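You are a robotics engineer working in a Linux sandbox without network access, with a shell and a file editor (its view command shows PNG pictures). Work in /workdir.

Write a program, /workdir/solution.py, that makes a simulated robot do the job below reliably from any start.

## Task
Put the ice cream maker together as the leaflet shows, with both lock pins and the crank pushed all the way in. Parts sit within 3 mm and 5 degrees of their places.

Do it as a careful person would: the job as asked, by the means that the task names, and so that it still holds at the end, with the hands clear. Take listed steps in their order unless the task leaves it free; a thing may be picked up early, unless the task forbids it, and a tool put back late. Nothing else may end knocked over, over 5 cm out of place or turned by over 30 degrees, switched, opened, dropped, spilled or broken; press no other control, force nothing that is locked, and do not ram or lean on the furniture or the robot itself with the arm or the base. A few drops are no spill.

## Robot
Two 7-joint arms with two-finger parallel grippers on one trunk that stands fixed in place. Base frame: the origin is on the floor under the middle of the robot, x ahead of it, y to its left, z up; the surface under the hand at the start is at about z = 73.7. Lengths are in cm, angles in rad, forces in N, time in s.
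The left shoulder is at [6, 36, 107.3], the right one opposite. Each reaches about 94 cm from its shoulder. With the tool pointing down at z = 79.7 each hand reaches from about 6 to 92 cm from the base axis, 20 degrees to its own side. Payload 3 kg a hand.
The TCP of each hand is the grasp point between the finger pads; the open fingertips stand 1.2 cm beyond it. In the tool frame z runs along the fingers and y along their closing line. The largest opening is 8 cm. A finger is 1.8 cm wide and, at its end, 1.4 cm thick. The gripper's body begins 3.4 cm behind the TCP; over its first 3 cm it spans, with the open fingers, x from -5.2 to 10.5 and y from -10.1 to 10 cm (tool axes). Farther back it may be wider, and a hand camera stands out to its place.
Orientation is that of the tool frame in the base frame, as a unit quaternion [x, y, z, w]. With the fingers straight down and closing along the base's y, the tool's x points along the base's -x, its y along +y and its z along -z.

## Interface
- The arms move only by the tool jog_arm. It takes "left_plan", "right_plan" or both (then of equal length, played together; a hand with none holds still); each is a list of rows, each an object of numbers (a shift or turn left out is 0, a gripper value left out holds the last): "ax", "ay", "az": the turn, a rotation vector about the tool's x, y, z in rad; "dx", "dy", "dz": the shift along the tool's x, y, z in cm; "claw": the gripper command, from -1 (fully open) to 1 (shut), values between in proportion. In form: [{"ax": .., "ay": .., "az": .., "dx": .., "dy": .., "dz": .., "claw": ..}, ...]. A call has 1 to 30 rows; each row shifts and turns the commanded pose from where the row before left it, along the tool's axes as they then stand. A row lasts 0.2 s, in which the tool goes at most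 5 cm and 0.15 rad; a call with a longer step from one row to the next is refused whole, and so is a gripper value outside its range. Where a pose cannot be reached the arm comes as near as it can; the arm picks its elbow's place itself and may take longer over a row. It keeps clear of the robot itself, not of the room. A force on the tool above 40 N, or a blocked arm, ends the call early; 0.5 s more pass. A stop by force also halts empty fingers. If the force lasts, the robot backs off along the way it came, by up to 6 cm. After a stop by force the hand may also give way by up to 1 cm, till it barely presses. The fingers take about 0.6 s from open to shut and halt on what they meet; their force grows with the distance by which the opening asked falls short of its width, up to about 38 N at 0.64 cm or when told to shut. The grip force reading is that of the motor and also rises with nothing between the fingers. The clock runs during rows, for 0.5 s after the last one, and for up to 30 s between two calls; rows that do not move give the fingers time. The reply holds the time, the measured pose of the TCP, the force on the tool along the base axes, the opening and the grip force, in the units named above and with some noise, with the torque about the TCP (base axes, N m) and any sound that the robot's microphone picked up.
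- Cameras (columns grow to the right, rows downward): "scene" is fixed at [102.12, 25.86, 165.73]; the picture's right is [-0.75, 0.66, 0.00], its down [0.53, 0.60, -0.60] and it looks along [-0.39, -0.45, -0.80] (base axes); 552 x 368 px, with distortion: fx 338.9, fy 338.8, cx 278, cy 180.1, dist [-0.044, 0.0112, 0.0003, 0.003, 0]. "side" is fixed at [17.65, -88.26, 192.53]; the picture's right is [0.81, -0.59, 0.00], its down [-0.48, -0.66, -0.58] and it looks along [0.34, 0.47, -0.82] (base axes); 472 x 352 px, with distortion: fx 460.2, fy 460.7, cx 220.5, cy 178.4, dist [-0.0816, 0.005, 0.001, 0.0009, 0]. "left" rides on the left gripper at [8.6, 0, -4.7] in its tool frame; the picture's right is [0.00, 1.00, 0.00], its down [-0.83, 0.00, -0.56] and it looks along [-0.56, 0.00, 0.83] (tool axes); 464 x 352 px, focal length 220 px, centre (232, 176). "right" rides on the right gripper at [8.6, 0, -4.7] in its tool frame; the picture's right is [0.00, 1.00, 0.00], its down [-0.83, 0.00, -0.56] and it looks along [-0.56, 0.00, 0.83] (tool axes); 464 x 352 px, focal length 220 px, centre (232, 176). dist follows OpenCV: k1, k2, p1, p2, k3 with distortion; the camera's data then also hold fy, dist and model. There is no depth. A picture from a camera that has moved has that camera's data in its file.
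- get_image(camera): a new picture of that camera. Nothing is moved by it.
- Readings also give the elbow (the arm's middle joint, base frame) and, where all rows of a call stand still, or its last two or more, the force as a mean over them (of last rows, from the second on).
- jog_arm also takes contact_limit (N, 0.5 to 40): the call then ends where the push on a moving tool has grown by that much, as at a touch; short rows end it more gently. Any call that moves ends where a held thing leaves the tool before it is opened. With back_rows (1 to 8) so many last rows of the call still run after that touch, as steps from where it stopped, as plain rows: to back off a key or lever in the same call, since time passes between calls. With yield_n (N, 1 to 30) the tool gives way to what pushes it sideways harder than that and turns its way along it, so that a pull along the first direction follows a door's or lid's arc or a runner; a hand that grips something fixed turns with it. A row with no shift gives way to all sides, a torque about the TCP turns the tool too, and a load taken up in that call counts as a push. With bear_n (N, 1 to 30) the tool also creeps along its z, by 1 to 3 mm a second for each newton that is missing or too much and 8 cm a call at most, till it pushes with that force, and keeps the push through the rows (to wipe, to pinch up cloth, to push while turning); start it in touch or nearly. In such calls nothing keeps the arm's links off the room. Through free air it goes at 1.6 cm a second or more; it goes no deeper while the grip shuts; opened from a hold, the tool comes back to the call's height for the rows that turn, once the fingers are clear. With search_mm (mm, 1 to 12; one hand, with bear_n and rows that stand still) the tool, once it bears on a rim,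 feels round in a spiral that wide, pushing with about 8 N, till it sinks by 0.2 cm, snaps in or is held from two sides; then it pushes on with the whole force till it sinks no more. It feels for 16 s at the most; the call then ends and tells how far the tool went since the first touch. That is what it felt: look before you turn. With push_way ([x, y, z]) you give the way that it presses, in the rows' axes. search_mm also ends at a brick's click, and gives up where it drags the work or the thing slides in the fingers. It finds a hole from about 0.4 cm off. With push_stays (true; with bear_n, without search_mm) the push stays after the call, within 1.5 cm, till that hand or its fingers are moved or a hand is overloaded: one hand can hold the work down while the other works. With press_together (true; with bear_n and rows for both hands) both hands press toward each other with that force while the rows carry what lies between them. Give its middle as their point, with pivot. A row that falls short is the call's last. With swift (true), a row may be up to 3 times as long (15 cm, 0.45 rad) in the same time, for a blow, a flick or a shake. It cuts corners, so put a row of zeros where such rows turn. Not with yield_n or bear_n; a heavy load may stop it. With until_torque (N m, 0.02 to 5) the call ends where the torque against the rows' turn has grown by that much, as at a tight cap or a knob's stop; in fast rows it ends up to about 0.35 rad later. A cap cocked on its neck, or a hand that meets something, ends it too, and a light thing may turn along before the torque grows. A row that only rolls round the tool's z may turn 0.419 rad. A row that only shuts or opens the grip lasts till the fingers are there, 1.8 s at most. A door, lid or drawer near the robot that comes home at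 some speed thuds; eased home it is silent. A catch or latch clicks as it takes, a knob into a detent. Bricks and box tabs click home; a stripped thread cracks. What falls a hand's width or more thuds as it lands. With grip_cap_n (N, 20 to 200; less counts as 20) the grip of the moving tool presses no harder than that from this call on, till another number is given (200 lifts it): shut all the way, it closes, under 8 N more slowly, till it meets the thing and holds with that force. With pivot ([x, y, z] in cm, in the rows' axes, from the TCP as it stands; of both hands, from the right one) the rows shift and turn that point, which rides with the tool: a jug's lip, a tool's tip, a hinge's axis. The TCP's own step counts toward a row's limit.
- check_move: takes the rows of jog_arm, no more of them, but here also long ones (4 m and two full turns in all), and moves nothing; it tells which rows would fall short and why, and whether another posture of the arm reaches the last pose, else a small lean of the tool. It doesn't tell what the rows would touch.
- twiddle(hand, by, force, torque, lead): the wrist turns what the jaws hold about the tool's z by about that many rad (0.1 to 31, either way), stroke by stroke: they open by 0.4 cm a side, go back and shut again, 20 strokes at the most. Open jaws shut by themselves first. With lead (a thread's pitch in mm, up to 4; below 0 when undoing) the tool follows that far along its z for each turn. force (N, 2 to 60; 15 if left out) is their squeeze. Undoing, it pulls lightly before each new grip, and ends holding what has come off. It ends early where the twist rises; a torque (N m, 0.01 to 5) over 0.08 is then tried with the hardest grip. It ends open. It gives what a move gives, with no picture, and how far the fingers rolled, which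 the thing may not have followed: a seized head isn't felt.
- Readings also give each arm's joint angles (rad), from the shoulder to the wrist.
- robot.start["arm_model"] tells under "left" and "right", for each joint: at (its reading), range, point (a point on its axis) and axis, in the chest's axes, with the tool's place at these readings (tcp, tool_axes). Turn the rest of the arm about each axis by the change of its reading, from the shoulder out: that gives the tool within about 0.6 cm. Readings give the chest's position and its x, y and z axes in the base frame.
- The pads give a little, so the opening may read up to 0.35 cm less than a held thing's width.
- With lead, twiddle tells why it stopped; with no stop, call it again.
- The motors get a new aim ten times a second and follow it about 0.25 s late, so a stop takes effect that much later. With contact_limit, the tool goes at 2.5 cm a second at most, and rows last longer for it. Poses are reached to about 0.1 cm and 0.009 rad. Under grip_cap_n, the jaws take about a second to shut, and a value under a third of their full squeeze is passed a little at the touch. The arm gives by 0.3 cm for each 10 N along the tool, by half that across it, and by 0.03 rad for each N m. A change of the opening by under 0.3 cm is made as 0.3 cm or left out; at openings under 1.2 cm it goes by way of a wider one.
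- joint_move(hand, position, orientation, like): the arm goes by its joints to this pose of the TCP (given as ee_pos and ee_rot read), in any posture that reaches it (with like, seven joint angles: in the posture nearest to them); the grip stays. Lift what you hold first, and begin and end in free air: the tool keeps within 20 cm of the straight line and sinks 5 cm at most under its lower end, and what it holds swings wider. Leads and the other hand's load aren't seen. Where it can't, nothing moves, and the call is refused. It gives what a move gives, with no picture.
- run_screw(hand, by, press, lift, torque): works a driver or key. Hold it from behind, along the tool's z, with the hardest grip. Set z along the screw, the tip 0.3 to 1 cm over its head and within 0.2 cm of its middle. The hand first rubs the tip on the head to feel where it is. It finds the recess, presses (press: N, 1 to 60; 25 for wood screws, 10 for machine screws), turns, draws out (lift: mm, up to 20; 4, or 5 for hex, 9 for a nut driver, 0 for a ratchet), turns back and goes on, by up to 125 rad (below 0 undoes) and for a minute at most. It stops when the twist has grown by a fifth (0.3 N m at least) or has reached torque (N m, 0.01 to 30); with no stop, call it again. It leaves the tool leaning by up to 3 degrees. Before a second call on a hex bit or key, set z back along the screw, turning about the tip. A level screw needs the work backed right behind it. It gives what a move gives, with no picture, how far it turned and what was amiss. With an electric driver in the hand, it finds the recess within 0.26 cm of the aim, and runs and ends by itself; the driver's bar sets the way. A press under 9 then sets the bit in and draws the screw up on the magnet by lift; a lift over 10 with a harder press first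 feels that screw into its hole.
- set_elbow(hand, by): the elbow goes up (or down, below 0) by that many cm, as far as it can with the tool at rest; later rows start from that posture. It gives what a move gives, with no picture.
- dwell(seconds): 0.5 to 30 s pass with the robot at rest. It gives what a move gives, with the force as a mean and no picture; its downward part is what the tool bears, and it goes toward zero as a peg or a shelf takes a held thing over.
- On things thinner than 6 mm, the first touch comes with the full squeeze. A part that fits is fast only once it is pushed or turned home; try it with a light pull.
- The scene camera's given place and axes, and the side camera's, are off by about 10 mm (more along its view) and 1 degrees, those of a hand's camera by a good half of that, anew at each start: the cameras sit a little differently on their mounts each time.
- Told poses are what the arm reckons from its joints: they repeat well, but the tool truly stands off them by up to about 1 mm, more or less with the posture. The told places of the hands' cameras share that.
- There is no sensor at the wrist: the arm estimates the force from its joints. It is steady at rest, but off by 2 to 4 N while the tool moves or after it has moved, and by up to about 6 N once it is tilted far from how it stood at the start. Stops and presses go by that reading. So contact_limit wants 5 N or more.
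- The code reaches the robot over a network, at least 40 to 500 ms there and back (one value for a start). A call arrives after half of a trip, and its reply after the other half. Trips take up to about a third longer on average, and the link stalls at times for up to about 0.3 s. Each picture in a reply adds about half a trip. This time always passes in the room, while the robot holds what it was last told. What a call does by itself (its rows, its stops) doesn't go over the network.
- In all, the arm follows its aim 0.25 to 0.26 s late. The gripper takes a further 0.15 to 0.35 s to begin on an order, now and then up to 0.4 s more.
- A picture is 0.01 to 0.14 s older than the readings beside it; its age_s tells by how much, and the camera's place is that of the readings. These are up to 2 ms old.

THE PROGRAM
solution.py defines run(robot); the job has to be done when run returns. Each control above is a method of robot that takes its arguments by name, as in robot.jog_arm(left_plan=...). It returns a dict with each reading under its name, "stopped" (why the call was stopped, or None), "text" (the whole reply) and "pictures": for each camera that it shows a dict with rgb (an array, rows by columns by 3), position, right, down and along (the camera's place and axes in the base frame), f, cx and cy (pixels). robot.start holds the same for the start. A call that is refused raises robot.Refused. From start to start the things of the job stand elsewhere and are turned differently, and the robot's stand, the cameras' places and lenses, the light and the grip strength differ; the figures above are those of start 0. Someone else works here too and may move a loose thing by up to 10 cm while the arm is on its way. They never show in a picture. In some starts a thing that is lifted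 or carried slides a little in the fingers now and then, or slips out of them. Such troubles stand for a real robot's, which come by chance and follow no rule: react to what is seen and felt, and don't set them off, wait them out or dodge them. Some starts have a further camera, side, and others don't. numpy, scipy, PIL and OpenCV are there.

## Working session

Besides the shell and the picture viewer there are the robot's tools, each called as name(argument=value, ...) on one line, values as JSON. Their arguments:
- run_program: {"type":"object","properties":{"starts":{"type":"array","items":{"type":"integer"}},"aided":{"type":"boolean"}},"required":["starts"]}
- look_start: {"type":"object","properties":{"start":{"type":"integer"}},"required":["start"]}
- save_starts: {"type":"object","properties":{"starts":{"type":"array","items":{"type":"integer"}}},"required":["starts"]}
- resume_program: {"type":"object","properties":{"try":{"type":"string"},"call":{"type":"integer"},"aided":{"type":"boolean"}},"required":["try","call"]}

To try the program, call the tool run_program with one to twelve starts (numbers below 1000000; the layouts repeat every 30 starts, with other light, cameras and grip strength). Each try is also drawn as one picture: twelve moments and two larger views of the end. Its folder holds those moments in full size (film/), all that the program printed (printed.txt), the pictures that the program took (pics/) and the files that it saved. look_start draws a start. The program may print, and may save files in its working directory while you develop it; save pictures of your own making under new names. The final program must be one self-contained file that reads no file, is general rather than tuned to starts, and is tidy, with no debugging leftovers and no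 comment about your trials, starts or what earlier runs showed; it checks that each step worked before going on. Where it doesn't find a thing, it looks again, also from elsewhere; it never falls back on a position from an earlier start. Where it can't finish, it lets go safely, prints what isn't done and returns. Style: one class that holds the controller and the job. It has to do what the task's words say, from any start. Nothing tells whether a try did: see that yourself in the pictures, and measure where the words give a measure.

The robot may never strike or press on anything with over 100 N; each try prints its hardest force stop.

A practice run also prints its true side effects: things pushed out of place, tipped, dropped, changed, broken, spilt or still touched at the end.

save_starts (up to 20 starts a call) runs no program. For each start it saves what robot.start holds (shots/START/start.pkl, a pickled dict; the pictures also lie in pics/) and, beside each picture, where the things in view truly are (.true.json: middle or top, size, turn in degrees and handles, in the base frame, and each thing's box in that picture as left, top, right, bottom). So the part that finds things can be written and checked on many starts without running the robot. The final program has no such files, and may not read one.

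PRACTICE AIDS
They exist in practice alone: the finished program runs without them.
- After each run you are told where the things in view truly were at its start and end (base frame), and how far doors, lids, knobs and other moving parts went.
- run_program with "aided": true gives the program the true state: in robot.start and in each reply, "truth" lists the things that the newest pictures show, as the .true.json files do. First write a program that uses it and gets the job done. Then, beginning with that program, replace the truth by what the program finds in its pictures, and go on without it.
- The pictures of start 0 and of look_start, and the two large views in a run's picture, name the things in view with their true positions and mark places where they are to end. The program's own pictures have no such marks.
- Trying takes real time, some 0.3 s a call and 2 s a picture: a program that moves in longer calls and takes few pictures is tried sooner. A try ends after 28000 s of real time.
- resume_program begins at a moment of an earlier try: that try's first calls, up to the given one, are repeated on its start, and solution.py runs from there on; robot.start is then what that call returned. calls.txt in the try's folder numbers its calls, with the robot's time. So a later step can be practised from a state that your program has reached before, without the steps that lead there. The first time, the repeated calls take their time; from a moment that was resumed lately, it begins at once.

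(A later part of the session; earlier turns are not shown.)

```bash
cd /workdir; wc -l src/*.py; cat src/5_job.py
```

```text
   85 src/1_geometry.py
  128 src/2_shapes.py
  285 src/3_vision.py
  144 src/4_parts.py
  962 src/5_job.py
 1604 total


class Assembler:
    """Drives the two arms and does the leaflet's steps. A RuntimeError tells of a mishap to recover from."""

    def __init__(self, robot):
        self.robot = robot
        self.readings = robot.start
        self.shoulders = {hand: np.add(robot.start["chest position"], robot.start["arm_model"][hand]["point"][0])
                          for hand in SIDE}
        self.corrections = dict.fromkeys(SIDE, SAME)  # each hand camera's true pose against its told one
        self.table = 74.0                             # the height of the top, roughly until it is measured
        self.poses = {}                               # where each thing was last seen or put
        self.clutter = np.zeros((0, 3))               # points of things without a model, such as the leaflet
        self.ground = np.zeros((0, 2))                # spots that are sure to lie on the table
        self.racks = np.zeros((0, 3))                 # where the trays have rests for parts
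        self.held = None                              # the part in a hand, with its pose in the tool frame
        self.backing = None                           # the pose of the hand that backs the tub
        self.missed_at = np.zeros(3)                  # where a thing was last not seen on the way to it
        self.drawn = []                               # trays that were drawn nearer, which may be done once
        self.done = []

    # ------------------------------------------------------------ moving

    def tool(self, hand):
        pose = shift(*self.readings[f"{hand}_ee_pos"])
        pose[:3, :3] = Rotation.from_quat(self.readings[f"{hand}_ee_rot"]).as_matrix()
        return pose

    def opening(self, hand):
        return self.readings[f"{hand}_grip_width"]

    def force(self, hand):
        return np.array(self.readings[f"{hand}_wrist_force"])

    def posture(self, hand, tools):
        """The tool's lean as a rotation vector, its yaw, its roll from the middle of its range, and the wrist."""
        axis, place = tools[..., :3, 2], tools[..., :3, 3]
        lean = unit(np.cross(axis, UP)) * np.arctan2(norm(axis[..., :2], axis=-1), -axis[..., 2])[..., None]
        middle = heading(np.moveaxis(place - self.shoulders[hand], -1, 0)) - 45 * SIDE[hand]
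        roll = wrap(heading([tools[..., 1, 1] - tools[..., 0, 0], -tools[..., 1, 0] - tools[..., 0, 1]]) - middle)
        flange = place - 20.7 * axis
        wrist = flange + 8.8 * unit(np.cross(np.cross(axis, self.shoulders[hand] - flange), axis))
        return lean, middle + roll, roll, wrist

    def line(self, hand, start, end, shares):
        """Poses on the straight way between two, rolling the way round that the wrist can go."""
        (lean, lean_end), (yaw, yaw_end), *_ = self.posture(hand, np.array([start, end]))
        return [shift(*(start + k * (end - start))[:3, 3]) @ turn(lean + k * (lean_end - lean))
                @ pointing(yaw + k * (yaw_end - yaw)) for k in shares]

    def rows(self, hand, path):
        steps = [inv(a) @ b for a, b in zip([self.tool(hand), *path], path)]
        return [dict(zip(("dx", "dy", "dz", "ax", "ay", "az"), map(float, [*s[:3, 3], *rotvec(s)]))) for s in steps]

    def play(self, hand, rows, **options):
        """Runs rows; tells whether a touch that was asked for ended them."""
        for first in range(0, len(rows), 30):
            self.readings = self.robot.jog_arm(**{f"{hand}_plan": rows[first:first + 30]}, **options)
            if self.held and self.opening(self.held.hand) < self.held.width / 2:
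                raise RuntimeError(f"the {self.held.name} slipped out of the fingers")
            if self.readings["stopped"]:
                if "contact_limit" in options:
                    return True
                raise RuntimeError(f"the {hand} arm was stopped: {self.readings['stopped']}")
        return False

    def move(self, hand, *targets, pace=4.5):
        """Goes through the targets in eased straight legs, at most pace cm a row."""
        path, start = [], self.tool(hand)
        for end in targets:
            lean, yaw, *_ = self.posture(hand, np.array([start, end]))
            swing = norm(lean[1] - lean[0]) + np.radians(abs(yaw[1] - yaw[0]))
            count = int(1.5 * max(norm((end - start)[:3, 3]) / pace, swing / 0.14)) + 1
            shares = np.arange(1, count + 1) / count
            path += self.line(hand, start, end, shares ** 2 * (3 - 2 * shares))
            start = end
        self.play(hand, self.rows(hand, path))
        if norm((self.tool(hand) - start)[:3, 3]) > 1.5:
            raise RuntimeError(f"the {hand} arm did not get where it should")

    def settle(self, hand, target):
        """Goes to a pose nearby and takes out the error of place that the joints' play leaves."""
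        self.move(hand, target, pace=1)
        for _ in range(2):
            error = (target - self.tool(hand))[:3, 3]
            if norm(error) > 0.07:
                self.play(hand, self.rows(hand, [shift(*error) @ self.tool(hand)]))

    def feel(self, hand, way, limit, pace=0.3):
        """Goes straight by the vector way till the push has grown by limit; tells whether it has."""
        count = int(norm(way) / pace) + 1
        path = [shift(*way * k / count) @ self.tool(hand) for k in range(1, count + 1)]
        return self.play(hand, self.rows(hand, path), contact_limit=limit)

    def creep(self, hand, target):
        """Goes to the place of a pose nearby, ever more slowly; tells whether it met something."""
        way = (target - self.tool(hand))[:3, 3]
        path = [shift(*way * (1 - k ** 2)) @ self.tool(hand) for k in np.linspace(0.93, 0, 15)]
        return self.play(hand, self.rows(hand, path), contact_limit=7)

    def feel_round(self, hand):
        """Bears down and circles, so that the held part sinks into a hole nearby."""
        self.readings = self.robot.jog_arm(**{f"{hand}_plan": [{"dz": 0.0}] * 10}, bear_n=12, search_mm=5,
                                           push_way=(-UP @ self.tool(hand)[:3, :3]).tolist())

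    def within_reach(self, hand, tool):
        """The pose, drawn in on its level if the arm is too short for it."""
        *level, rise = self.posture(hand, tool)[3] - self.shoulders[hand]
        spare = np.sqrt((ARM_LENGTH - 0.4) ** 2 - rise ** 2) - norm(level)
        return shift(*unit(np.array(level)) * min(0, spare)) @ tool

    def raised(self, hand, tool):
        """The pose, lifted till the hand and its load pass over all the parts."""
        points = [HAND_CORNERS, [1.5 * UP]]
        if self.held and self.held.hand == hand:
            points.append(transform(self.held.pose, SHAPES[kind_of(self.held.name)].cloud))
        lowest = transform(tool, np.concatenate(points))[:, 2].min()
        return self.within_reach(hand, shift(z=max(0, self.table + FREE_HEIGHT - lowest)) @ tool)

    def travel(self, hand, target):
        """Goes up, over and down to a pose; beside the other hand the tool does not turn."""
        way, end = [self.raised(hand, self.tool(hand))], self.raised(hand, target)
        leaving, nearing = (norm((pose - self.tool(OTHER[hand]))[:2, 3]) < 22 for pose in (way[0], end))
        if leaving:
            way.append(shift(y=22 * SIDE[hand]) @ way[0])
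        if nearing:
            way.append(shift(*(way[-1] - end)[:2, 3]) @ end)
        self.move(hand, *way, end, target, pace=3.5 if self.held else 4.8)

    def park(self, hand):
        """Takes a hand out of the other's way; a load stays over the table."""
        rest, loaded = shift(38, 42 * SIDE[hand], self.table + 38) @ DOWN, self.held and self.held.hand == hand
        if loaded:
            reach = (self.middle(TRAY[hand]) - self.shoulders[hand])[:2] + [0, 5 * SIDE[hand]]
            spot = self.shoulders[hand][:2] + unit(reach) * min(norm(reach), 68)
            rest = self.raised(hand, shift(*spot) @ pointing(self.posture(hand, self.tool(hand))[1]))
        if norm((self.tool(hand) - rest)[:3, 3]) > 3:
            self.travel(hand, rest)
            if not loaded:
                self.unwind(hand)

    def unwind(self, hand):
        """Takes out the twist that the upper arm gathers over many moves, before it runs a joint into its stop."""
        if abs(self.readings[f"{hand}_joint angles"][2]) > 0.4:
            with suppress(self.robot.Refused):
                self.readings = self.robot.joint_move(
                    hand=hand, position=self.readings[f"{hand}_ee_pos"], orientation=self.readings[f"{hand}_ee_rot"],
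                    like=self.robot.start[f"{hand}_joint angles"])

    def set_fingers(self, hand, opening):
        self.play(hand, [{"claw": float(np.clip(1 - opening / 4, -1, 1))}])

    # ------------------------------------------------------------ choosing poses

    def cloud(self, name, pose=None):
        return transform(self.poses[name] if pose is None else pose, SHAPES[kind_of(name)].cloud)

    def obstacles(self, *left_out):
        return np.concatenate([self.clutter] + [self.cloud(name) for name in self.poses if name not in left_out])

    def strain(self, hand, tools):
        """What each pose costs the arm in stretch, roll and lean; infinite beyond its reach."""
        lean, _, roll, wrist = self.posture(hand, np.array(tools))
        stretch = norm(wrist - self.shoulders[hand], axis=-1)
        cost = ((stretch - 63).clip(0) / 4) ** 3 + (roll / 115) ** 4 + (norm(lean, axis=-1) / 0.55) ** 2
        return np.where((stretch < ARM_LENGTH) & (abs(roll) < 152), cost, np.inf)

    def crowding(self, hand, tool, opening, others, own=np.zeros((0, 3))):
        """What a pose costs for want of room; infinite where hand or forearm would touch. The fingers may touch own."""
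        everything = np.concatenate([others, own])
        everything = everything[norm(everything - tool[:3, 3], axis=1) < 45]
        wrist = self.posture(hand, tool)[3]
        along = unit(self.shoulders[hand] - wrist)
        forearm = norm(everything - wrist - ((everything - wrist) @ along).clip(0)[:, None] * along, axis=1)
        near = transform(inv(tool), others[norm(others - tool[:3, 3], axis=1) < 10])
        near[:, 1] = abs(near[:, 1]) - opening / 2 - FINGER_FLARE * (-0.3 - near[:, 2]).clip(0)
        room = min(box_distance(HAND_BOXES, transform(inv(tool), everything)) - 0.3,
                   box_distance(FINGER_BOX, near) - 0.05,
                   transform(tool, HAND_CORNERS)[:, 2].min() - self.table - 0.9,
                   forearm.min(initial=99) - 7)
        return 0.6 / (room + 0.25) if room > 0 else np.inf

    def rate(self, hand, tools, *room):
        return np.array([cost + self.crowding(hand, tool, *room) if cost < np.inf else cost
                         for tool, cost in zip(tools, self.strain(hand, tools))])

    def reachable(self, hand, *targets):
        """Asks the arm whether it can travel to the first target and go on through the others."""
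        start, end = self.raised(hand, self.tool(hand)), self.raised(hand, targets[0])
        rows = self.rows(hand, self.line(hand, start, end, np.linspace(0.1, 1, 8)) + list(targets))
        return "fall short" not in self.robot.check_move(**{f"{hand}_plan": rows})["text"]

    def cheapest(self, hand, tools, costs):
        """The number of the cheapest pose, or row of poses, that the arm says it reaches, or None."""
        return next((i for i in np.argsort(costs)[:10]
                     if costs[i] < np.inf and self.reachable(hand, *np.reshape(tools[i], (-1, 4, 4)))), None)

    def brace_costs(self, name, tool):
        """What each way to back the tub costs while the hand that pushes stands at tool."""
        job = STEPS[name]
        others = np.concatenate([self.obstacles("tub", name), transform(tool, HAND_CLOUD)])
        return self.rate(OTHER[job.hand], self.poses["tub"] @ job.braces, 0, others, self.cloud("tub"))

    def seatings(self, name, hand, in_hand, width):
        """The poses that the part may take in the tub, the tool's pose for each, and its cost."""
        job, tub, others = STEPS[name], self.poses["tub"], self.obstacles(name)
        seats = [job.seat @ turn(job.way * np.radians(angle)) for angle in job.turns]
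        tools = tub @ seats @ inv(in_hand)
        costs = np.concatenate([self.rate(hand, [tool], width + 0.8, others, self.cloud(name, tub @ seat))
                                for seat, tool in zip(seats, tools)])
        if name == "frame":
            # The wrong way round, the brackets only hold the frame for a new grip.
            costs[1] += FETCH - 10
        if job.braces:
            costs += [self.brace_costs(name, tool).min() if cost < np.inf and hand == job.hand else np.inf
                      for tool, cost in zip(tools, costs)]
        return seats, tools, costs

    def seat_costs(self, name, hand):
        """What each grip costs at the seat, or as a fetch if it does not serve there; least for the step's hand."""
        costs = [min(FETCH, grip.cost + self.seatings(name, hand, inv(grip.pose), grip.width)[2].min())
                 if grip.cost < FETCH else grip.cost for grip in GRIPS[kind_of(name)]]
        return np.array(costs) + 3 * (hand != STEPS[name].hand)

    def grip_costs(self, name, hand, pose, more=np.zeros((0, 3))):
        """What each grip costs on a part at a pose; infinite where a fingertip would go under what the part lies on."""
        others, own, costs = np.concatenate([self.obstacles(name), more]), self.cloud(name, pose), []
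        for grip in GRIPS[kind_of(name)]:
            tool = pose @ grip.pose
            lowest = tool[2, 3] - abs(tool[2, :3]) @ (0.9, grip.opening / 2 + 1.3, 1.2)
            costs.extend(self.rate(hand, [tool], grip.opening, others, own)
                         if lowest > min(own[:, 2].min(), self.table + TRAY_FLOOR) - 0.25 else [np.inf])
        return np.array(costs)

    def retake_costs(self, name, hand, places, costs):
        """Adds to the cost of each place that of taking the part on from there; only the likely ones are worked out."""
        onward, totals = self.seat_costs(name, hand), costs + 60
        holds = np.array([grip.pose for grip in GRIPS[kind_of(name)]])
        least = [(self.strain(hand, place @ holds) + onward).min() for place in places]
        for i in np.argsort(costs + least)[:25]:
            totals[i] = costs[i] + min(60, (self.grip_costs(name, hand, places[i]) + onward).min())
        return totals

    def choose_grip(self, name):
        """The hand and the grip that serve best both where the part lies and at its seat, or None."""
        choices, pose = GRIPS[kind_of(name)], self.poses[name]
        costs = {hand: self.grip_costs(name, hand, pose) + self.seat_costs(name, hand) for hand in SIDE}
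        for hand in sorted(SIDE, key=lambda hand: costs[hand].min()):
            self.park(OTHER[hand])
            best = self.cheapest(hand, [pose @ grip.pose for grip in choices], costs[hand])
< truncated lines 259-666 >
...shift(z=4) @ ready(1.5) @ shift(y=aside)
            tools = [shift(*nearer * unit((self.shoulders[hand] - tool[:3, 3])[:2])) @ tool for nearer in (0, 3, 6)]
            tool = tools[np.argmin(self.strain(hand, tools) + [0, 3, 6])]
            (self.move if views else self.travel)(hand, tool)
            views.append(self.see_held())
        self.confirm("tub", views, (0.4, 0.4, 0.1, 0.2, 0.2, 3))
        self.move(hand, ready(0.8), pace=2)
        self.see_held()
        self.settle(hand, ready(0.5))

    def way_in(self, name):
        return self.poses["tub"][:3, :3] @ STEPS[name].way

    def short_by(self, name):
        """How far the held part still has to go to its seat."""
        job = STEPS[name]
        return (job.seat - inv(self.poses["tub"]) @ self.tool(self.held.hand) @ self.held.pose)[:3, 3] @ job.way

    def lower_in(self, name, seat):
        """Lowers the held part till it rests on its seat, and lets go."""
        hand = self.held.hand
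        self.aim(name, seat)
        if self.short_by(name) < 6 or not self.feel(hand, -UP * (self.short_by(name) - 2.5), 8, 0.5):
            self.settle(hand, self.poses["tub"] @ shift(z=self.short_by(name)) @ seat @ inv(self.held.pose))
            if not self.feel(hand, -UP * (self.short_by(name) + 0.8), 9, 0.2):
                raise RuntimeError(f"the {name} meets no seat")
        if self.short_by(name) > 0.3:
            self.feel_round(hand)
        if self.short_by(name) > 1.0:
            raise RuntimeError(f"the {name} does not go in")
        self.release()

    def brace(self, name, pushing):
        """Sets the other hand's fingertips behind the tub, in line with a push by the tool at the pose pushing."""
        job = STEPS[name]
        hand = OTHER[job.hand]
        self.park(job.hand)
        best = self.cheapest(hand, self.poses["tub"] @ job.braces, self.brace_costs(name, pushing))
        if best is None:
            raise RuntimeError("the other hand cannot get behind the tub")
        self.set_fingers(hand, 0)
        self.travel(hand, self.poses["tub"] @ shift(*job.way * 1.5 + 3 * UP) @ job.braces[best])
        self.confirm("tub", [self.picture(hand)], (0.3, 0.3, 0.05, 0, 0, 2))
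        self.move(hand, self.poses["tub"] @ shift(*job.way) @ job.braces[best], pace=2)
        self.backing = self.poses["tub"] @ job.braces[best]
        self.settle(hand, self.backing)

    def side_steps(self, name):
        """Steps across a part's way in, to try in turn where it catches: none, down, up and to either side."""
        level = np.cross(self.way_in(name), UP)
        return 0.55 * np.array([0 * UP, -UP, UP, level, -level])

    def thrust(self, name):
        return -self.force(STEPS[name].hand) @ self.way_in(name)

    def push_on(self, name, end):
        """Pushes in stages toward the tool's pose end, on till a stop is felt, and eases off again."""
        job, way = STEPS[name], self.way_in(name)
        hand, other = job.hand, OTHER[job.hand]
        for stages in range(int(norm((end - self.tool(hand))[:3, 3]) / 1.8) + 1, 0, -1):
            # Both arms yield to the fit's drag; unless that is made up for, the tub leans and the part binds.
            self.play(other, self.rows(other, [shift(*(self.backing - self.tool(other))[:2, 3]) @ self.tool(other)]))
            rest = (end - self.tool(hand))[:3, 3] * [1, 1, 0]
            spare = float(np.clip(job.force - self.thrust(name), 8, job.force))
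            if self.feel(hand, rest - way * (rest @ way) * (1 - 1 / stages), spare, 0.15):
                break
        else:
            self.feel(hand, way * 3, 12, 0.12)
        back = np.clip(GIVE * (self.force(other) @ way + self.thrust(name)) / 2, 0, 1.5)
        self.move(hand, shift(*-way * back) @ self.tool(hand), pace=0.4)

    def push_home(self, name, end):
        """Pushes a part to its stop. A tip that catches on the way is freed by a step of the hand to one side."""
        hand, way = STEPS[name].hand, self.way_in(name)
        self.push_on(name, end)
        for aside in -self.side_steps(name):
            rest = (end - self.tool(hand))[:3, 3] @ way
            if rest < 0.6:
                return
            self.settle(hand, shift(*aside - (rest + 0.3) * way) @ end)
            self.push_on(name, shift(*aside) @ end)

    def unbrace(self, name):
        hand = OTHER[STEPS[name].hand]
        self.move(hand, shift(*self.way_in(name) * 1.5) @ self.tool(hand), pace=0.6)

    def start_in(self, name):
        """Gets the held part's tip into its hole; gives the pose from which the tool did so, or None."""
        job, held, hand = STEPS[name], self.held, self.held.hand
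        way, aimed, tub, share = self.way_in(name), self.tool(hand), self.poses["tub"], held.share
        for aside in self.side_steps(name):
            start = shift(*aside) @ aimed
            self.settle(hand, start)
            blocked = self.feel(hand, way * (1.6 + GIVE * 0.6 * job.force), 0.6 * job.force, 0.1)
            view = self.see_held()
            if blocked:
                # A tight fit feels like the rim; only the depth tells them apart.
                self.refit("tub", [view], (0.4, 0.4, 0.1, 0, 0, 3))
            if between((self.tool(hand) @ held.pose)[:3, :3] @ job.way, way) > 12 or held.share < 0.5 * share:
                held.fetched = True
                break
            passed_by = aside.any() and not blocked and self.thrust(name) < 4
            if self.short_by(name) < job.run - 0.4 and not passed_by:
                return start
            self.move(hand, start, pace=0.5)
            self.move(OTHER[hand], self.backing, pace=0.5)
            self.place("tub", tub)
        return None

    def draw_back(self, name):
        """Takes the held part back from its hole; if the tub comes along, the part is left in it."""
        job, hand, tub = STEPS[name], self.held.hand, self.poses["tub"]
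        pull = shift(*self.way_in(name) * (self.short_by(name) - job.run - 1.5))
        self.move(hand, pull @ self.tool(hand), pace=0.5)
        self.refit("tub", [self.see_held()], (0.4, 0.4, 0.1, 0, 0, 3), [tub, pull @ tub])
        if self.short_by(name) < job.run:
            self.release(-self.way_in(name))

    def push_in(self, name, seat):
        """Pushes the held part to its stop against the other hand, and lets go."""
        self.brace(name, self.poses["tub"] @ seat @ inv(self.held.pose))
        self.aim(name, seat)
        stroke = shift(*self.way_in(name) * self.short_by(name))
        start = self.start_in(name)
        if start is None:
            self.draw_back(name)
            raise RuntimeError(f"the {name} missed its hole")
        self.push_home(name, stroke @ start)
        self.unbrace(name)
        self.release(-self.way_in(name))

    def press_in(self, name):
        """Pushes a pin or the crank that sticks out, with the shut fingertips, which first lift it if it sags."""
        job = STEPS[name]
        tools = self.poses["tub"] @ job.seat @ job.presses
        best = self.cheapest(job.hand, tools, self.rate(job.hand, tools, 0, self.obstacles(name), self.cloud(name)))
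        if best is None:
            raise RuntimeError(f"the hand cannot get at the {name}")
        self.brace(name, tools[best])
        self.set_fingers(job.hand, 0)
        way, end = self.way_in(name), self.poses["tub"] @ job.seat @ job.presses[best]
        out = (self.poses[name] - self.poses["tub"] @ job.seat)[:3, 3]
        start = shift(*out - way) @ end
        self.travel(job.hand, start)
        self.move(job.hand, shift(*1.5 * way) @ start, shift(*1.8 * way - out * UP) @ start, pace=0.3)
        self.push_home(name, end)
        self.move(job.hand, start, pace=0.6)
        self.unbrace(name)

    def seat_error(self, name):
        """How far a part stands short of its seat and beside it, and by what angle it is off."""
        job = STEPS[name]
        pose = inv(job.seat) @ inv(self.poses["tub"]) @ self.poses[name]
        centre = job.way * (SHAPES[kind_of(name)].middle @ job.way)
        gap = centre - transform(pose, centre)
        angle = np.degrees(norm(rotvec(pose))) if name == "frame" else between(pose[:3, :3] @ job.way, job.way)
        return gap @ job.way, norm(np.cross(gap, job.way)), angle

    def is_seated(self, name):
        short, beside, angle = self.seat_error(name)
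        return -0.6 < short < (0.35 if STEPS[name].braces else 0.45) and beside < 0.5 and angle < 5

    def inspect(self, name, hand):
        """Looks at the tub and the part just put there; tells whether it sits in its seat."""
        job = STEPS[name]
        views = self.look_at(hand, transform(self.poses["tub"], job.seat[:3, 3] * [0.5, 0.5, 0] + 13 * UP), 22)
        if not self.refit("tub", views, (0.5, 0.5, 0.1, 0, 0, 4)):
            raise RuntimeError("the tub is no longer where it was")
        starts = [self.poses[name], *self.seat_guesses(name)]
        return self.refit(name, views, (0.3, 0.3, 0.3, 2, 2, 3), starts) and self.is_seated(name)

    def crank_angle(self):
        return np.degrees(rotvec(inv(self.poses["tub"] @ STEPS["crank"].seat) @ self.poses["crank"])[0])

    def turn_crank(self, first, last):
        """Turns the crank by its handle from one angle to another; the hand leans along with it."""
        job = STEPS["crank"]
        hand, others = job.hand, self.obstacles("crank")
        cranks = np.array([self.poses["tub"] @ job.seat @ rx(angle) for angle in np.linspace(first, last, 14)])
        strokes = [cranks @ shift(z=-7.5) @ rx(-(first + last) / 2) @ hold for hold in HANDLE_HOLDS]
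        costs = sum(self.rate(hand, [tools[k] for tools in strokes], 4, others, self.cloud("crank", cranks[k]))
                    for k in (0, -1))
        best = self.cheapest(hand, strokes, costs)
        if best is None:
            raise RuntimeError("the hand cannot get at the crank's handle")
        tool, *path = strokes[best]
        self.set_fingers(hand, 4)
        self.travel(hand, tool @ shift(z=-4))
        self.settle(hand, tool @ shift(z=-3))
        if self.creep(hand, tool):
            raise RuntimeError("the fingers met something on the way to the handle")
        self.set_fingers(hand, 0)
        try:
            self.play(hand, self.rows(hand, path))
            self.poses["crank"] = cranks[-1]
        finally:
            self.set_fingers(hand, 5)
            self.move(hand, self.tool(hand) @ shift(z=-5), pace=1.5)

    def hang_crank(self):
        """Turns the crank till it hangs as the leaflet shows it; tells whether it does and still sits home."""
        for _ in range(3):
            angle = self.crank_angle()
            if abs(angle) < 2.5:
                break
            # Pads and wrist give a little, so the hand goes past the bottom.
            stops = np.linspace(angle, -2 * np.sign(angle), int(abs(angle) / 40) + 2)
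            for first, last in zip(stops, stops[1:]):
                self.turn_crank(first, last)
            if not self.inspect("crank", STEPS["crank"].hand):
                return False
        return abs(self.crank_angle()) < 3.5

    # ------------------------------------------------------------ the job

    def recover(self):
        """Notes a part that was lost or is badly held, and takes both hands away."""
        held, self.readings = self.held, self.robot.dwell(seconds=1)
        if held and self.opening(held.hand) < 0.15:
            self.poses[held.name], self.held = shift(*self.tool(held.hand)[:2, 3], self.table + TRAY_FLOOR), None
        elif held:
            held.mishaps += 1
            if held.mishaps == 2 or held.share < 0.15 or self.opening(held.hand) < held.width / 2:
                held.width, held.fetched = self.opening(held.hand), True
        for hand in SIDE:
            self.move(hand, self.raised(hand, self.tool(hand)), pace=2)
        for hand in SIDE:
            self.park(hand)

    def choose_seat(self):
        """The pose in the tub that the held part is best brought to, or None if it has to be taken anew."""
        held = self.held
        self.park(OTHER[held.hand])
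        seats, tools, costs = self.seatings(held.name, held.hand, held.pose, held.width)
        best = None if held.fetched else self.cheapest(held.hand, [(tool @ shift(z=-4), tool) for tool in tools], costs)
        return None if best is None else seats[best]

    def attempt(self, name):
        """Takes a part a stage further; tells whether it then sits in its seat."""
        job = STEPS[name]
        if not self.held:
            self.arrange_tub()
            self.locate(name, job.hand)
            if job.braces and name in self.riders():
                self.press_in(name)
                return self.inspect(name, job.hand)
            if self.is_seated(name):
                return True
            self.pick(name)
        seat = self.choose_seat()
        lay_flat = name in ("dasher", "frame") and between(self.poses[name][:3, 2], UP) > 45
        if seat is None and lay_flat and self.hand_over():
            seat = self.choose_seat()
        if seat is None:
            self.set_down()
            return False
        hand = self.held.hand
        (self.push_in if job.braces else self.lower_in)(name, seat)
        return self.inspect(name, hand)

    def install(self, name):
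        """Works on a step till the cameras show it done."""
        for retry in range(8):
            try:
                if retry:
                    self.recover()
                    self.locate("tub", OTHER[self.held.hand] if self.held else STEPS[name].hand)
                if self.attempt(name) and (name != "crank" or self.hang_crank()):
                    self.done.append(name)
                    return
            except (RuntimeError, self.robot.Refused) as mishap:
                print(f"{name}: {mishap}")
        raise RuntimeError(f"the {name} could not be fitted")

    def withdraw(self):
        """Puts down what is still held, at the worst anywhere on its tray, and takes both hands away."""
        for retry in range(3):
            try:
                self.recover()
                if self.held and retry:
                    self.park(self.held.hand)
                    self.feel(self.held.hand, -FREE_HEIGHT * UP, 7, 0.5)
                    self.release()
                elif self.held:
                    self.set_down()
                for hand in SIDE:
                    self.park(hand)
                return
            except (RuntimeError, self.robot.Refused) as mishap:
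                print(f"withdrawing: {mishap}")

    def run(self):
        try:
            self.survey()
            for name in STEPS:
                self.install(name)
        except (RuntimeError, self.robot.Refused) as mishap:
            print(f"Stopped: {mishap}. Not done: {', '.join(name for name in STEPS if name not in self.done)}")
        finally:
            self.withdraw()


def run(robot):
    Assembler(robot).run()
```

```bash
cd /workdir; sed -n 255,480p src/5_job.py
```

```text
    def free_places(self):
        """Poses within reach in which the held part can lie on a tray or between the trays, clear of everything."""
        name, dice = self.held.name, np.random.default_rng(0)
        taken, racks = cKDTree(self.obstacles(name)), cKDTree(self.racks[:, :2])
        spots = dice.uniform(self.ground.min(0), self.ground.max(0), (2000, 2))
        spots = spots[(inside(self.ground, spots) > 5) & (norm(spots - self.poses["tub"][:2, 3], axis=1) > 12)]
        on_tray = np.any([inside(self.cloud(tray), spots) > 0 for tray in TRAY.values()], axis=0)
        lies = np.array([rz(yaw) @ rest for yaw in range(0, 360, 20) for rest, _ in RESTS[kind_of(name)]])
        for spot in np.c_[spots, self.table + TRAY_FLOOR * on_tray]:
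            poses = shift(*spot) @ rz(dice.uniform(0, 20)) @ lies
            for pose in poses[self.strain(self.held.hand, poses @ inv(self.held.pose)) < np.inf]:
                points = self.cloud(name, pose)[::3]
                if (racks.query(points[:, :2])[0].min() > 2.5 and taken.query(points)[0].min() > 1.5
                        and inside(self.ground, points).min() > 1):
                    yield pose

    # ------------------------------------------------------------ looking

    def picture(self, hand):
        picture = self.robot.get_image(camera=hand)["pictures"][hand]
        return make_view(picture, self.tool(hand), self.opening(hand), self.corrections[hand])

    def middle(self, name):
        return transform(self.poses[name], SHAPES[kind_of(name)].middle)

    def screens(self, *left_out):
        """The triangles of the parts that stand about and may hide others."""
        return [transform(pose, SHAPES[kind_of(name)].triangles) for name, pose in self.poses.items()
                if name not in (*left_out, *TRAY.values(), self.held and self.held.name)]

    def look_at(self, hand, point, distance=26):
        """Two pictures of a point from the left and the right of the arm's line to it."""
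        self.park(OTHER[hand])
        views, bearing = [], heading(point - self.shoulders[hand])
        for aside in (-25, 25):
            tools = [self.raised(hand, looking(point, bearing + aside, slant, distance * farther))
                     for slant, farther in ((25, 1), (35, 1), (42, 1.15), (48, 1.4), (55, 1.8))]
            self.travel(hand, tools[np.argmin(self.strain(hand, tools) + np.arange(5))])
            views.append(self.picture(hand))
        return views

    def refit(self, name, views, spread, starts=None, sure=False):
        """Fits a thing from its last pose or from given ones, and keeps the result if the views confirm it."""
        shape, screens = SHAPES[kind_of(name)], self.screens(name)
        if name == "tub":
            spread = (*spread[:3], 0, 0, spread[5])
            if "frame" in self.done:
                shape, screens = SHAPES["framed tub"], self.screens("tub", "frame")
        fits = []
        for start in [self.poses[name]] if starts is None else starts:
            middle = transform(start, shape.middle)
            coarse = [shrunk(view, shape.grain * view.f / norm(view.pose[:3, 3] - middle)) for view in views]
            fits.append(fit(shape, start, coarse, shift(*middle), spread, screens, 7 if len(views) < 3 else 5))
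        pose, share = max(fits, key=lambda result: result[1], default=(None, 0))
        confirmed = share > SURE[kind_of(name)] * (1 if sure else 0.8)
        if confirmed:
            self.place(name, pose)
        return confirmed

    def confirm(self, name, views, spread):
        """Refits a thing on the way to it. If it is missed again where it has since been found, the views are poor."""
        if not self.refit(name, views, spread) and norm(self.middle(name) - self.missed_at) > 0.7:
            self.missed_at = self.middle(name)
            raise RuntimeError(f"the {name} is no longer where it was")

    def place(self, name, pose):
        """Notes a thing's pose; the tub stands level, and what sits in it goes with it."""
        if name == "tub":
            pose = shift(*transform(pose, 12 * UP) - 12 * UP) @ rz(heading(pose[:, 0]))
            for part in self.riders():
                self.poses[part] = pose @ inv(self.poses["tub"]) @ self.poses[part]
        self.poses[name] = pose

    def riders(self):
        return [name for name in STEPS if name in self.poses and self.seat_error(name)[1] < 1.5]

    def seat_guesses(self, name):
        """Poses that a part may have in its seat or on its way in."""
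        job = STEPS[name]
        angles = {"dasher": range(0, 90, 15), "frame": HALVES, "crank": range(0, 360, 6)}.get(name, [0])
        return [self.poses["tub"] @ job.seat @ shift(*-job.way * short) @ turn(job.way * np.radians(angle))
                for short, angle in product(np.linspace(0, 0.85 * job.run, 6) if job.braces else [0], angles)]

    def seek(self, name, views, low=(35, -80), high=(105, 80), sure=False):
        """Searches a patch of the table for a thing; one that was seen before may have fallen over or into its seat."""
        kind = kind_of(name)
        floor = self.table + (0 if kind in ("tub", "tray") else 0.45)
        rivals = [other for other in self.poses if other != name and (kind_of(other) == "tray") == (kind == "tray")]
        taken = cKDTree(np.concatenate([np.zeros((1, 3)), *map(self.cloud, rivals)]))
        starts = [pose for rest, period in RESTS[kind][:None if name in self.poses else 1]
                  for pose in search(SHAPES[kind], shift(z=floor) @ rest, period, views, low, high, 6)
                  if np.mean(taken.query(self.cloud(name, pose))[0] < 0.8) < 0.4
                  and not ("tub" in rivals and norm((pose - self.poses["tub"])[:2, 3]) < 7.5)]
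        if name in STEPS and name in self.poses:
            starts += self.seat_guesses(name)
        return self.refit(name, views, (0.5, 0.5, 0.5, 4, 4, 5), starts, sure)

    def face_label(self, views, before):
        """Turns the tub's pose end for end if its label, or else its pose before, speaks for that."""
        tub = self.poses["tub"]
        evidence = sum(label_evidence(view, tub) - label_evidence(view, tub @ rz(180)) for view in views)
        if evidence + 2 * tub[:3, 0] @ before[:3, 0] < 0:
            self.place("tub", tub @ rz(180))

    def locate(self, name, hand):
        """Looks for a thing where it was, then around there, then all over the table."""
        before, spread = self.poses[name], (0.5, 0.5, 0.25, 3, 3, 4)
        views = self.look_at(hand, self.middle(name), 30 if name == "tub" else 25)
        if self.refit(name, views, spread, sure=True):
            return
        if not self.seek(name, views, self.middle(name)[:2] - 15, self.middle(name)[:2] + 15, sure=True):
            for eye, place in (("left", "tray 1"), ("left", "tub"), ("right", "tub"), ("right", "tray 2")):
                views += self.look_at(eye, self.middle(place), 42)
            if not self.seek(name, views):
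                raise RuntimeError(f"the {name} is nowhere to be seen")
        if name == "tub":
            self.face_label(views, before)
        if not self.refit(name, self.look_at(hand, self.middle(name)), spread, sure=name in self.riders()):
            raise RuntimeError(f"a closer look does not confirm the {name}")

    def survey(self):
        """Calibrates both hand cameras on a round of views, and finds the table and all things in them."""
        views, spots = [], []
        for hand, side in SIDE.items():
            self.park(OTHER[hand])
            self.set_fingers(hand, 8)
            own = []
            for x, y, yaw, slant, distance, roll in ((66, 48, 15, 25, 46, 0), (70, 26, 50, 40, 48, -10),
                                                     (68, 24, -10, 10, 41, 0), (68, 14, -45, 17, 43, 65),
                                                     (72, 14, -75, 42, 50, 10), (74, 14, -15, 52, 47, -15),
                                                     (74, 2, -20, 36, 48, 15)):
                self.travel(hand, looking((x, y * side, self.table), yaw * side, slant, distance, roll * side))
                own.append(self.picture(hand))
            self.corrections[hand], seen = calibrate(own)
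            for view in own:
                view.pose = view.told @ self.corrections[hand]
            views += own
            spots.extend(seen)
        spots, levels = np.array(spots), self.table + np.arange(-5, 5, 0.05)
        votes = sum(np.exp(-((spots[:, 2:] - levels - floor) / 0.2) ** 2).sum(0) for floor in (0, TRAY_FLOOR))
        self.table = levels[votes.argmax()]
        for name in ("tub", "tray 1", "tray 2", "can", "dasher", "cover", "gear", "frame", "crank", "pin 1", "pin 2"):
            if not self.seek(name, views, sure=True):
                for hand, side in SIDE.items():
                    views += self.look_at(hand, np.array([72, 32 * side, self.table]), 40)
                if not self.seek(name, views):
                    raise RuntimeError(f"the {name} is nowhere to be seen")
            self.table = self.poses["tub"][2, 3]
        self.face_label(views, 0 * SAME)
        if self.poses["tray 1"][1, 3] < self.poses["tray 2"][1, 3]:
            self.poses["tray 1"], self.poses["tray 2"] = self.poses["tray 2"], self.poses["tray 1"]
        self.ground = np.concatenate([self.cloud(tray) for tray in TRAY.values()])[:, :2]
        self.racks = np.concatenate([self.cloud(name) for name in ("dasher", "pin 1", "pin 2", "crank")])
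        spots = spots[abs(spots[:, 2] - self.table - 20) < 17]
        spots = spots[cKDTree(self.obstacles("tray 1", "tray 2")).query(spots)[0] > 6]
        spots = spots[cKDTree(spots).query(spots, [12])[0][:, 0] < 3]
        if len(spots) > 1:
            groups = fclusterdata(spots, 7, "distance")
            self.clutter = spots[groups == np.bincount(groups).argmax()]

    def see_held(self):
        """Measures how the held part sits in the fingers; gives the picture, with the part as a blind spot."""
        held, view = self.held, self.picture(self.held.hand)
        shape = SHAPES[kind_of(held.name)]

        def merit(result):
            return result[1] / (1 + 1.6 * norm(rotvec(inv(view.tool @ held.pose) @ result[0])))

        def best_fit(starts, factors=(1,)):
            fits = [(view.tool @ start, 0) for start in starts]
            for factor in factors:
                spread = np.multiply((0.2, 0.1, 0.25, 1.5, 3, 2), factor ** 0.7)
                least = 0.93 * max(share for _, share in fits) * (factor == 1)
                fits = [fit(shape, pose, [shrunk(view, factor)], view.tool, spread)
                        for pose, share in fits if share >= least]
            return max(fits, key=merit)

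        starts = [held.pose]
        if held.name == "crank":
            # Glare along the handle looks like its edge at another distance.
            ray = unit(held.pose[:3, 3] - MOUNT[:3, 3])
            starts = [shift(*k * ray) @ held.pose @ rx(a) for k, a in product((0, -0.5, 0.5), (0, -3, 3))]
        pose, share = rival = best_fit(starts)
        if shape.radius < 3.5:
            # A wide search for the tilt of a small part would go astray.
            rival = best_fit([shift(x, 0, z) @ held.pose for x, z in product((-0.3, 0, 0.3), (-0.2, 0.2, 0.5))])
        elif share < 0.85 * held.share or held.name == "frame":
            rolled = held.name == "frame" and abs(self.opening(held.hand) - held.gap) > 0.12
            turns = [*map(ry, range(-20, 21, 10)), *map(rx, (-24, -16, -8, 8, 16, 24) * rolled)]
            rival = best_fit([shift(z=z) @ turned @ held.pose for z, turned in product((-0.2, 0.4), turns)], (4, 2, 1))
        if rival[1] > 1.1 * share:
            pose, share = max((pose, share), rival, key=merit)
        held.pose, held.share, held.gap = inv(view.tool) @ pose, share, self.opening(held.hand)
        view.blind = np.concatenate([view.blind, transform(pose, shape.triangles)])
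        return view

    # ------------------------------------------------------------ the tub's place

    def station_costs(self, tubs):
        """What the steps still to do cost the arms with the tub at each of these poses."""
        def best(hand, tools):
            return self.strain(hand, tubs[:, None] @ np.array(tools)).min(1).clip(0, 50)

        # The right hand works before the label, which must therefore not face the left arm.
        facing = wrap(heading(tubs[:, :2, 1].T) - heading((tubs[:, :3, 3] - self.shoulders["left"]).T))
        handle = STEPS["crank"].seat @ shift(5, 0, -7.5)
        costs = [((58 - abs(facing)).clip(0) / 6) ** 2,
                 best("right", [handle @ rx(swing) @ pointing(180, 20) for swing in (0, 25)])]
        for name, job in STEPS.items():
            if name not in self.done and job.braces:
                grip = pointing(90, 20) if name != "crank" else shift(y=-1.75) @ pointing(90, 20)
                costs += [best(job.hand, [shift(*-job.way * back) @ job.seat @ grip]) for back in (0, job.run + 1)]
                costs.append(best(OTHER[job.hand], job.braces))
                if name not in self.riders():
                    costs.append(3 * (21 - norm((tubs - self.poses[name])[:, :2, 3], axis=1)).clip(0))
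            elif name not in self.done:
                costs.append(best(job.hand, [shift(z=28) @ pointing(a, p) for a, p in product((0, 180), (-15, 0, 15))]))
        return np.transpose(costs)

    def choose_station(self):
        """A free place and a turn for the tub where both arms work best, with a free straight way to it."""
        here = self.poses["tub"][:2, 3]
        spots = here + np.array(list(product(np.arange(-30, 12, 1.5), np.arange(-21, 22, 1.5))))
        low = cKDTree(self.obstacles("tub", *self.done)[:, :2])
        way = np.min([low.query(here + k * (spots - here))[0] for k in np.linspace(0, 1, 12)], axis=0)
```

```bash
cd /workdir; sed -n 480,680p src/5_job.py
```

```text
        way = np.min([low.query(here + k * (spots - here))[0] for k in np.linspace(0, 1, 12)], axis=0)
        free = (inside(self.ground, spots) > 5.5) & (low.query(spots)[0] > 8.5)
        free &= way >= min(7.8, low.query(here)[0] - 0.1)
        for name in STEPS:
            if name not in self.done:
                free &= norm(spots - self.poses[name][:2, 3], axis=1) > 18
        tubs = np.array([shift(*spot, self.table) @ rz(yaw)
                         for spot, yaw in product([here, *spots[free]], range(-110, 31, 10))])
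        return tubs[np.argmin(self.station_costs(tubs).sum(1) + 0.05 * norm(tubs[:, :2, 3] - here, axis=1))]

    def slide_tub(self, goal):
        """Slides and turns the tub toward a pose, as far as one hold goes; tells whether there was a hold."""
        def way(grip, part):
            tub = self.poses["tub"]
            angle = wrap(heading(goal[:, 0]) - heading(tub[:, 0])) * part
            return [shift(*k * (goal - tub)[:2, 3]) @ tub @ rz(k * angle) @ grip.pose for k in np.linspace(0, 1, 7)]

        riders, options = self.riders(), []
        own, others, bystanders = self.cloud("tub"), self.obstacles("tub"), self.obstacles("tub", *riders)
        holds = [] if "frame" in riders else GRIPS["tub"]
        if riders:
            holds = holds + GRIPS["pinned bracket" if "pin 2" in riders else "bracket"]
        for hand, grip, part in product(SIDE, holds, (1, 0.5, 0)):
            tools = way(grip, part)
            cost = self.strain(hand, tools).max() + 20 * (1 - part) + grip.pose[2, 3]
            if cost < np.inf:
                cost += max(self.crowding(hand, tools[0], grip.opening, others, own),
                            *(self.crowding(hand, tool, grip.opening, bystanders) for tool in tools))
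                options.append((cost, hand, grip, part))
        for cost, hand, grip, part in sorted(options, key=lambda option: option[0])[:12]:
            self.park(OTHER[hand])
            if cost < np.inf and self.reachable(hand, *way(grip, part)):
                break
        else:
            return False
        self.take_hold("tub", hand, grip)
        tools = way(grip, part)
        path = [pose for a, b in zip(tools, tools[1:]) for pose in self.line(hand, a, b, np.linspace(0.2, 1, 5))]
        try:
            self.play(hand, self.rows(hand, path))
        finally:
            self.place("tub", self.tool(hand) @ inv(grip.pose))
            self.set_fingers(hand, grip.opening)
        self.locate("tub", hand)
        return True

    def arrange_tub(self):
        """Brings the tub to where both hands reach all that is left to do."""
        for _ in range(4):
            goal = self.choose_station()
            now, then = self.station_costs(np.array([self.poses["tub"], goal]))
            if now.max() < then.max() + (4 if self.done else 2) or not self.slide_tub(goal):
                return

    # ------------------------------------------------------------ handling parts

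    def take_hold(self, name, hand, grip, stand_off=5):
        """Comes near, makes sure that the thing is still there, and shuts the fingers on it."""
        self.set_fingers(hand, grip.opening)
        self.travel(hand, self.raised(hand, self.poses[name] @ grip.pose @ shift(z=-stand_off)))
        for approach in (self.move, self.settle):
            self.confirm(name, [self.picture(hand)], (0.4, 0.4, 0.08, 0.5, 0.5, 3))
            tool = self.poses[name] @ grip.pose
            approach(hand, tool @ shift(z=-4))
        if self.creep(hand, tool):
            if norm((tool - self.tool(hand))[:3, 3]) > 0.5:
                tips = [(0, side * (grip.opening / 2 + 0.7), 1.2) for side in (1, -1)]
                self.clutter = np.concatenate([self.clutter, transform(self.tool(hand), tips)])
                raise RuntimeError(f"the fingers met something on the way to the {name}")
            self.move(hand, self.tool(hand) @ shift(z=-0.15))
        self.set_fingers(hand, 0)
        excess = self.opening(hand) - grip.width
        if not -0.2 - 0.15 * grip.width < excess < 0.4 + 0.15 * grip.width:
            self.set_fingers(hand, grip.opening)
            raise RuntimeError(f"the fingers did not get the {name}")
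        return SimpleNamespace(name=name, hand=hand, pose=inv(self.tool(hand)) @ self.poses[name], share=0.6,
                               width=self.opening(hand), gap=grip.width, mishaps=0,
                               fetched=grip.cost >= FETCH or excess > 0.35)

    def load_of(self, tray):
        return [name for name in STEPS if inside(self.cloud(tray), self.middle(name)) > 0]

    def draw_tray(self, hand):
        """Draws a hand's tray a little nearer by its rim."""
        tray = TRAY[hand]
        self.park(OTHER[hand])
        tools = [self.poses[tray] @ grip.pose for grip in GRIPS["tray"]]
        best = self.cheapest(hand, tools, self.grip_costs(tray, hand, self.poses[tray]))
        if best is None:
            return
        self.take_hold(tray, hand, GRIPS["tray"][best])
        self.drawn.append(tray)
        pull = shift(*4 * unit((self.shoulders[hand] - self.middle(tray))[:2]))
        self.racks[inside(self.cloud(tray), self.racks) > 0] += pull[:3, 3]
        for name in (*self.load_of(tray), tray):
            self.poses[name] = pull @ self.poses[name]
        try:
            self.move(hand, pull @ self.tool(hand), pace=0.3)
        finally:
            self.set_fingers(hand, GRIPS["tray"][best].opening)

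    def pick(self, name):
        """Lifts a part; where neither hand reaches it, its tray is drawn nearer."""
        choice = self.choose_grip(name)
        if not choice:
            for hand, tray in TRAY.items():
                if name in self.load_of(tray) and tray not in self.drawn:
                    self.draw_tray(hand)
            raise RuntimeError(f"no hand could get at the {name}")
        hand, grip = choice
        self.held = self.take_hold(name, hand, grip)
        self.move(hand, shift(z=3) @ self.tool(hand), pace=1)
        self.move(hand, self.raised(hand, self.tool(hand)), pace=3.5)
        self.see_held()

    def release(self, back=0 * UP):
        """Opens the fingers a little and draws them off the part."""
        held, self.held = self.held, None
        self.poses[held.name] = self.tool(held.hand) @ held.pose
        self.set_fingers(held.hand, held.width + 1.0)
        self.move(held.hand, self.within_reach(held.hand, shift(*back) @ self.tool(held.hand) @ shift(z=-4)), pace=1.5)

    def set_down(self):
        """Puts the held part on the free spot from which it is best taken anew, or else back where it was."""
        name, hand, in_hand = self.held.name, self.held.hand, self.held.pose
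        self.park(OTHER[hand])
        places = np.array([self.poses[name], *islice(self.free_places(), 1500 * (name != "dasher"))])
        tools = places @ inv(in_hand)
        costs = self.rate(hand, tools, self.held.width + 1, self.obstacles(name)) + 100 * (np.arange(len(places)) == 0)
        costs = np.min([self.retake_costs(name, taker, places, costs) for taker in SIDE], axis=0)
        best = self.cheapest(hand, tools, costs)
        if best is None:
            self.held.fetched = False
            raise RuntimeError(f"there is no place to put the {name} down")
        self.travel(hand, shift(z=5) @ tools[best])
        self.see_held()
        self.settle(hand, shift(z=5) @ places[best] @ inv(self.held.pose))
        self.feel(hand, -6.5 * UP, 7, 0.25)
        self.release()
        self.poses[name] = places[best]

    def hand_over(self):
        """Lets the other hand take the held part by a grip that serves at the seat; tells whether there was one."""
        name, giver, taker = self.held.name, self.held.hand, OTHER[self.held.hand]
        spot = shift(*self.poses["tub"][:3, 3] + [0, 0, 36])
        offers = [spot @ rz(-SIDE[giver] * way) @ pointing(0, lean) @ rz(roll)
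                  for way, lean, roll in product((45, 70, 95), (45, 65), range(0, 360, 45))]
        onward = self.seat_costs(name, taker)
        onward[onward >= FETCH] = np.inf
        takes = [self.grip_costs(name, taker, offer @ self.held.pose, transform(offer, HAND_CLOUD)) + onward
                 for offer in offers]
        self.park(taker)
        best = self.cheapest(giver, offers, self.strain(giver, offers) + np.min(takes, axis=1))
        if best is None:
            return False
        self.travel(giver, offers[best])
        self.see_held()
        origin, self.poses[name] = self.poses[name], self.tool(giver) @ self.held.pose
        try:
            held = self.take_hold(name, taker, GRIPS[kind_of(name)][takes[best].argmin()], 12)
            self.release()
        finally:
            self.poses[name] = origin
        self.held = held
        self.park(giver)
        self.see_held()
        return True

    # ------------------------------------------------------------ fitting parts

    def aim(self, name, seat):
        """Measures the part and the tub in the same pictures, and lines the part up just short of its way in."""
        job, hand = STEPS[name], self.held.hand

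        def ready(back):
            return self.poses["tub"] @ shift(*-job.way * (job.run + back)) @ seat @ inv(self.held.pose)

        views = []
        for aside in (-4, 4):
            tool = shift(z=4) @ ready(1.5) @ shift(y=aside)
            tools = [shift(*nearer * unit((self.shoulders[hand] - tool[:3, 3])[:2])) @ tool for nearer in (0, 3, 6)]
            tool = tools[np.argmin(self.strain(hand, tools) + [0, 3, 6])]
            (self.move if views else self.travel)(hand, tool)
            views.append(self.see_held())
        self.confirm("tub", views, (0.4, 0.4, 0.1, 0.2, 0.2, 3))
        self.move(hand, ready(0.8), pace=2)
        self.see_held()
        self.settle(hand, ready(0.5))

    def way_in(self, name):
        return self.poses["tub"][:3, :3] @ STEPS[name].way

    def short_by(self, name):
        """How far the held part still has to go to its seat."""
        job = STEPS[name]
        return (job.seat - inv(self.poses["tub"]) @ self.tool(self.held.hand) @ self.held.pose)[:3, 3] @ job.way

    def lower_in(self, name, seat):
        """Lowers the held part till it rests on its seat, and lets go."""
        hand = self.held.hand
        self.aim(name, seat)
```

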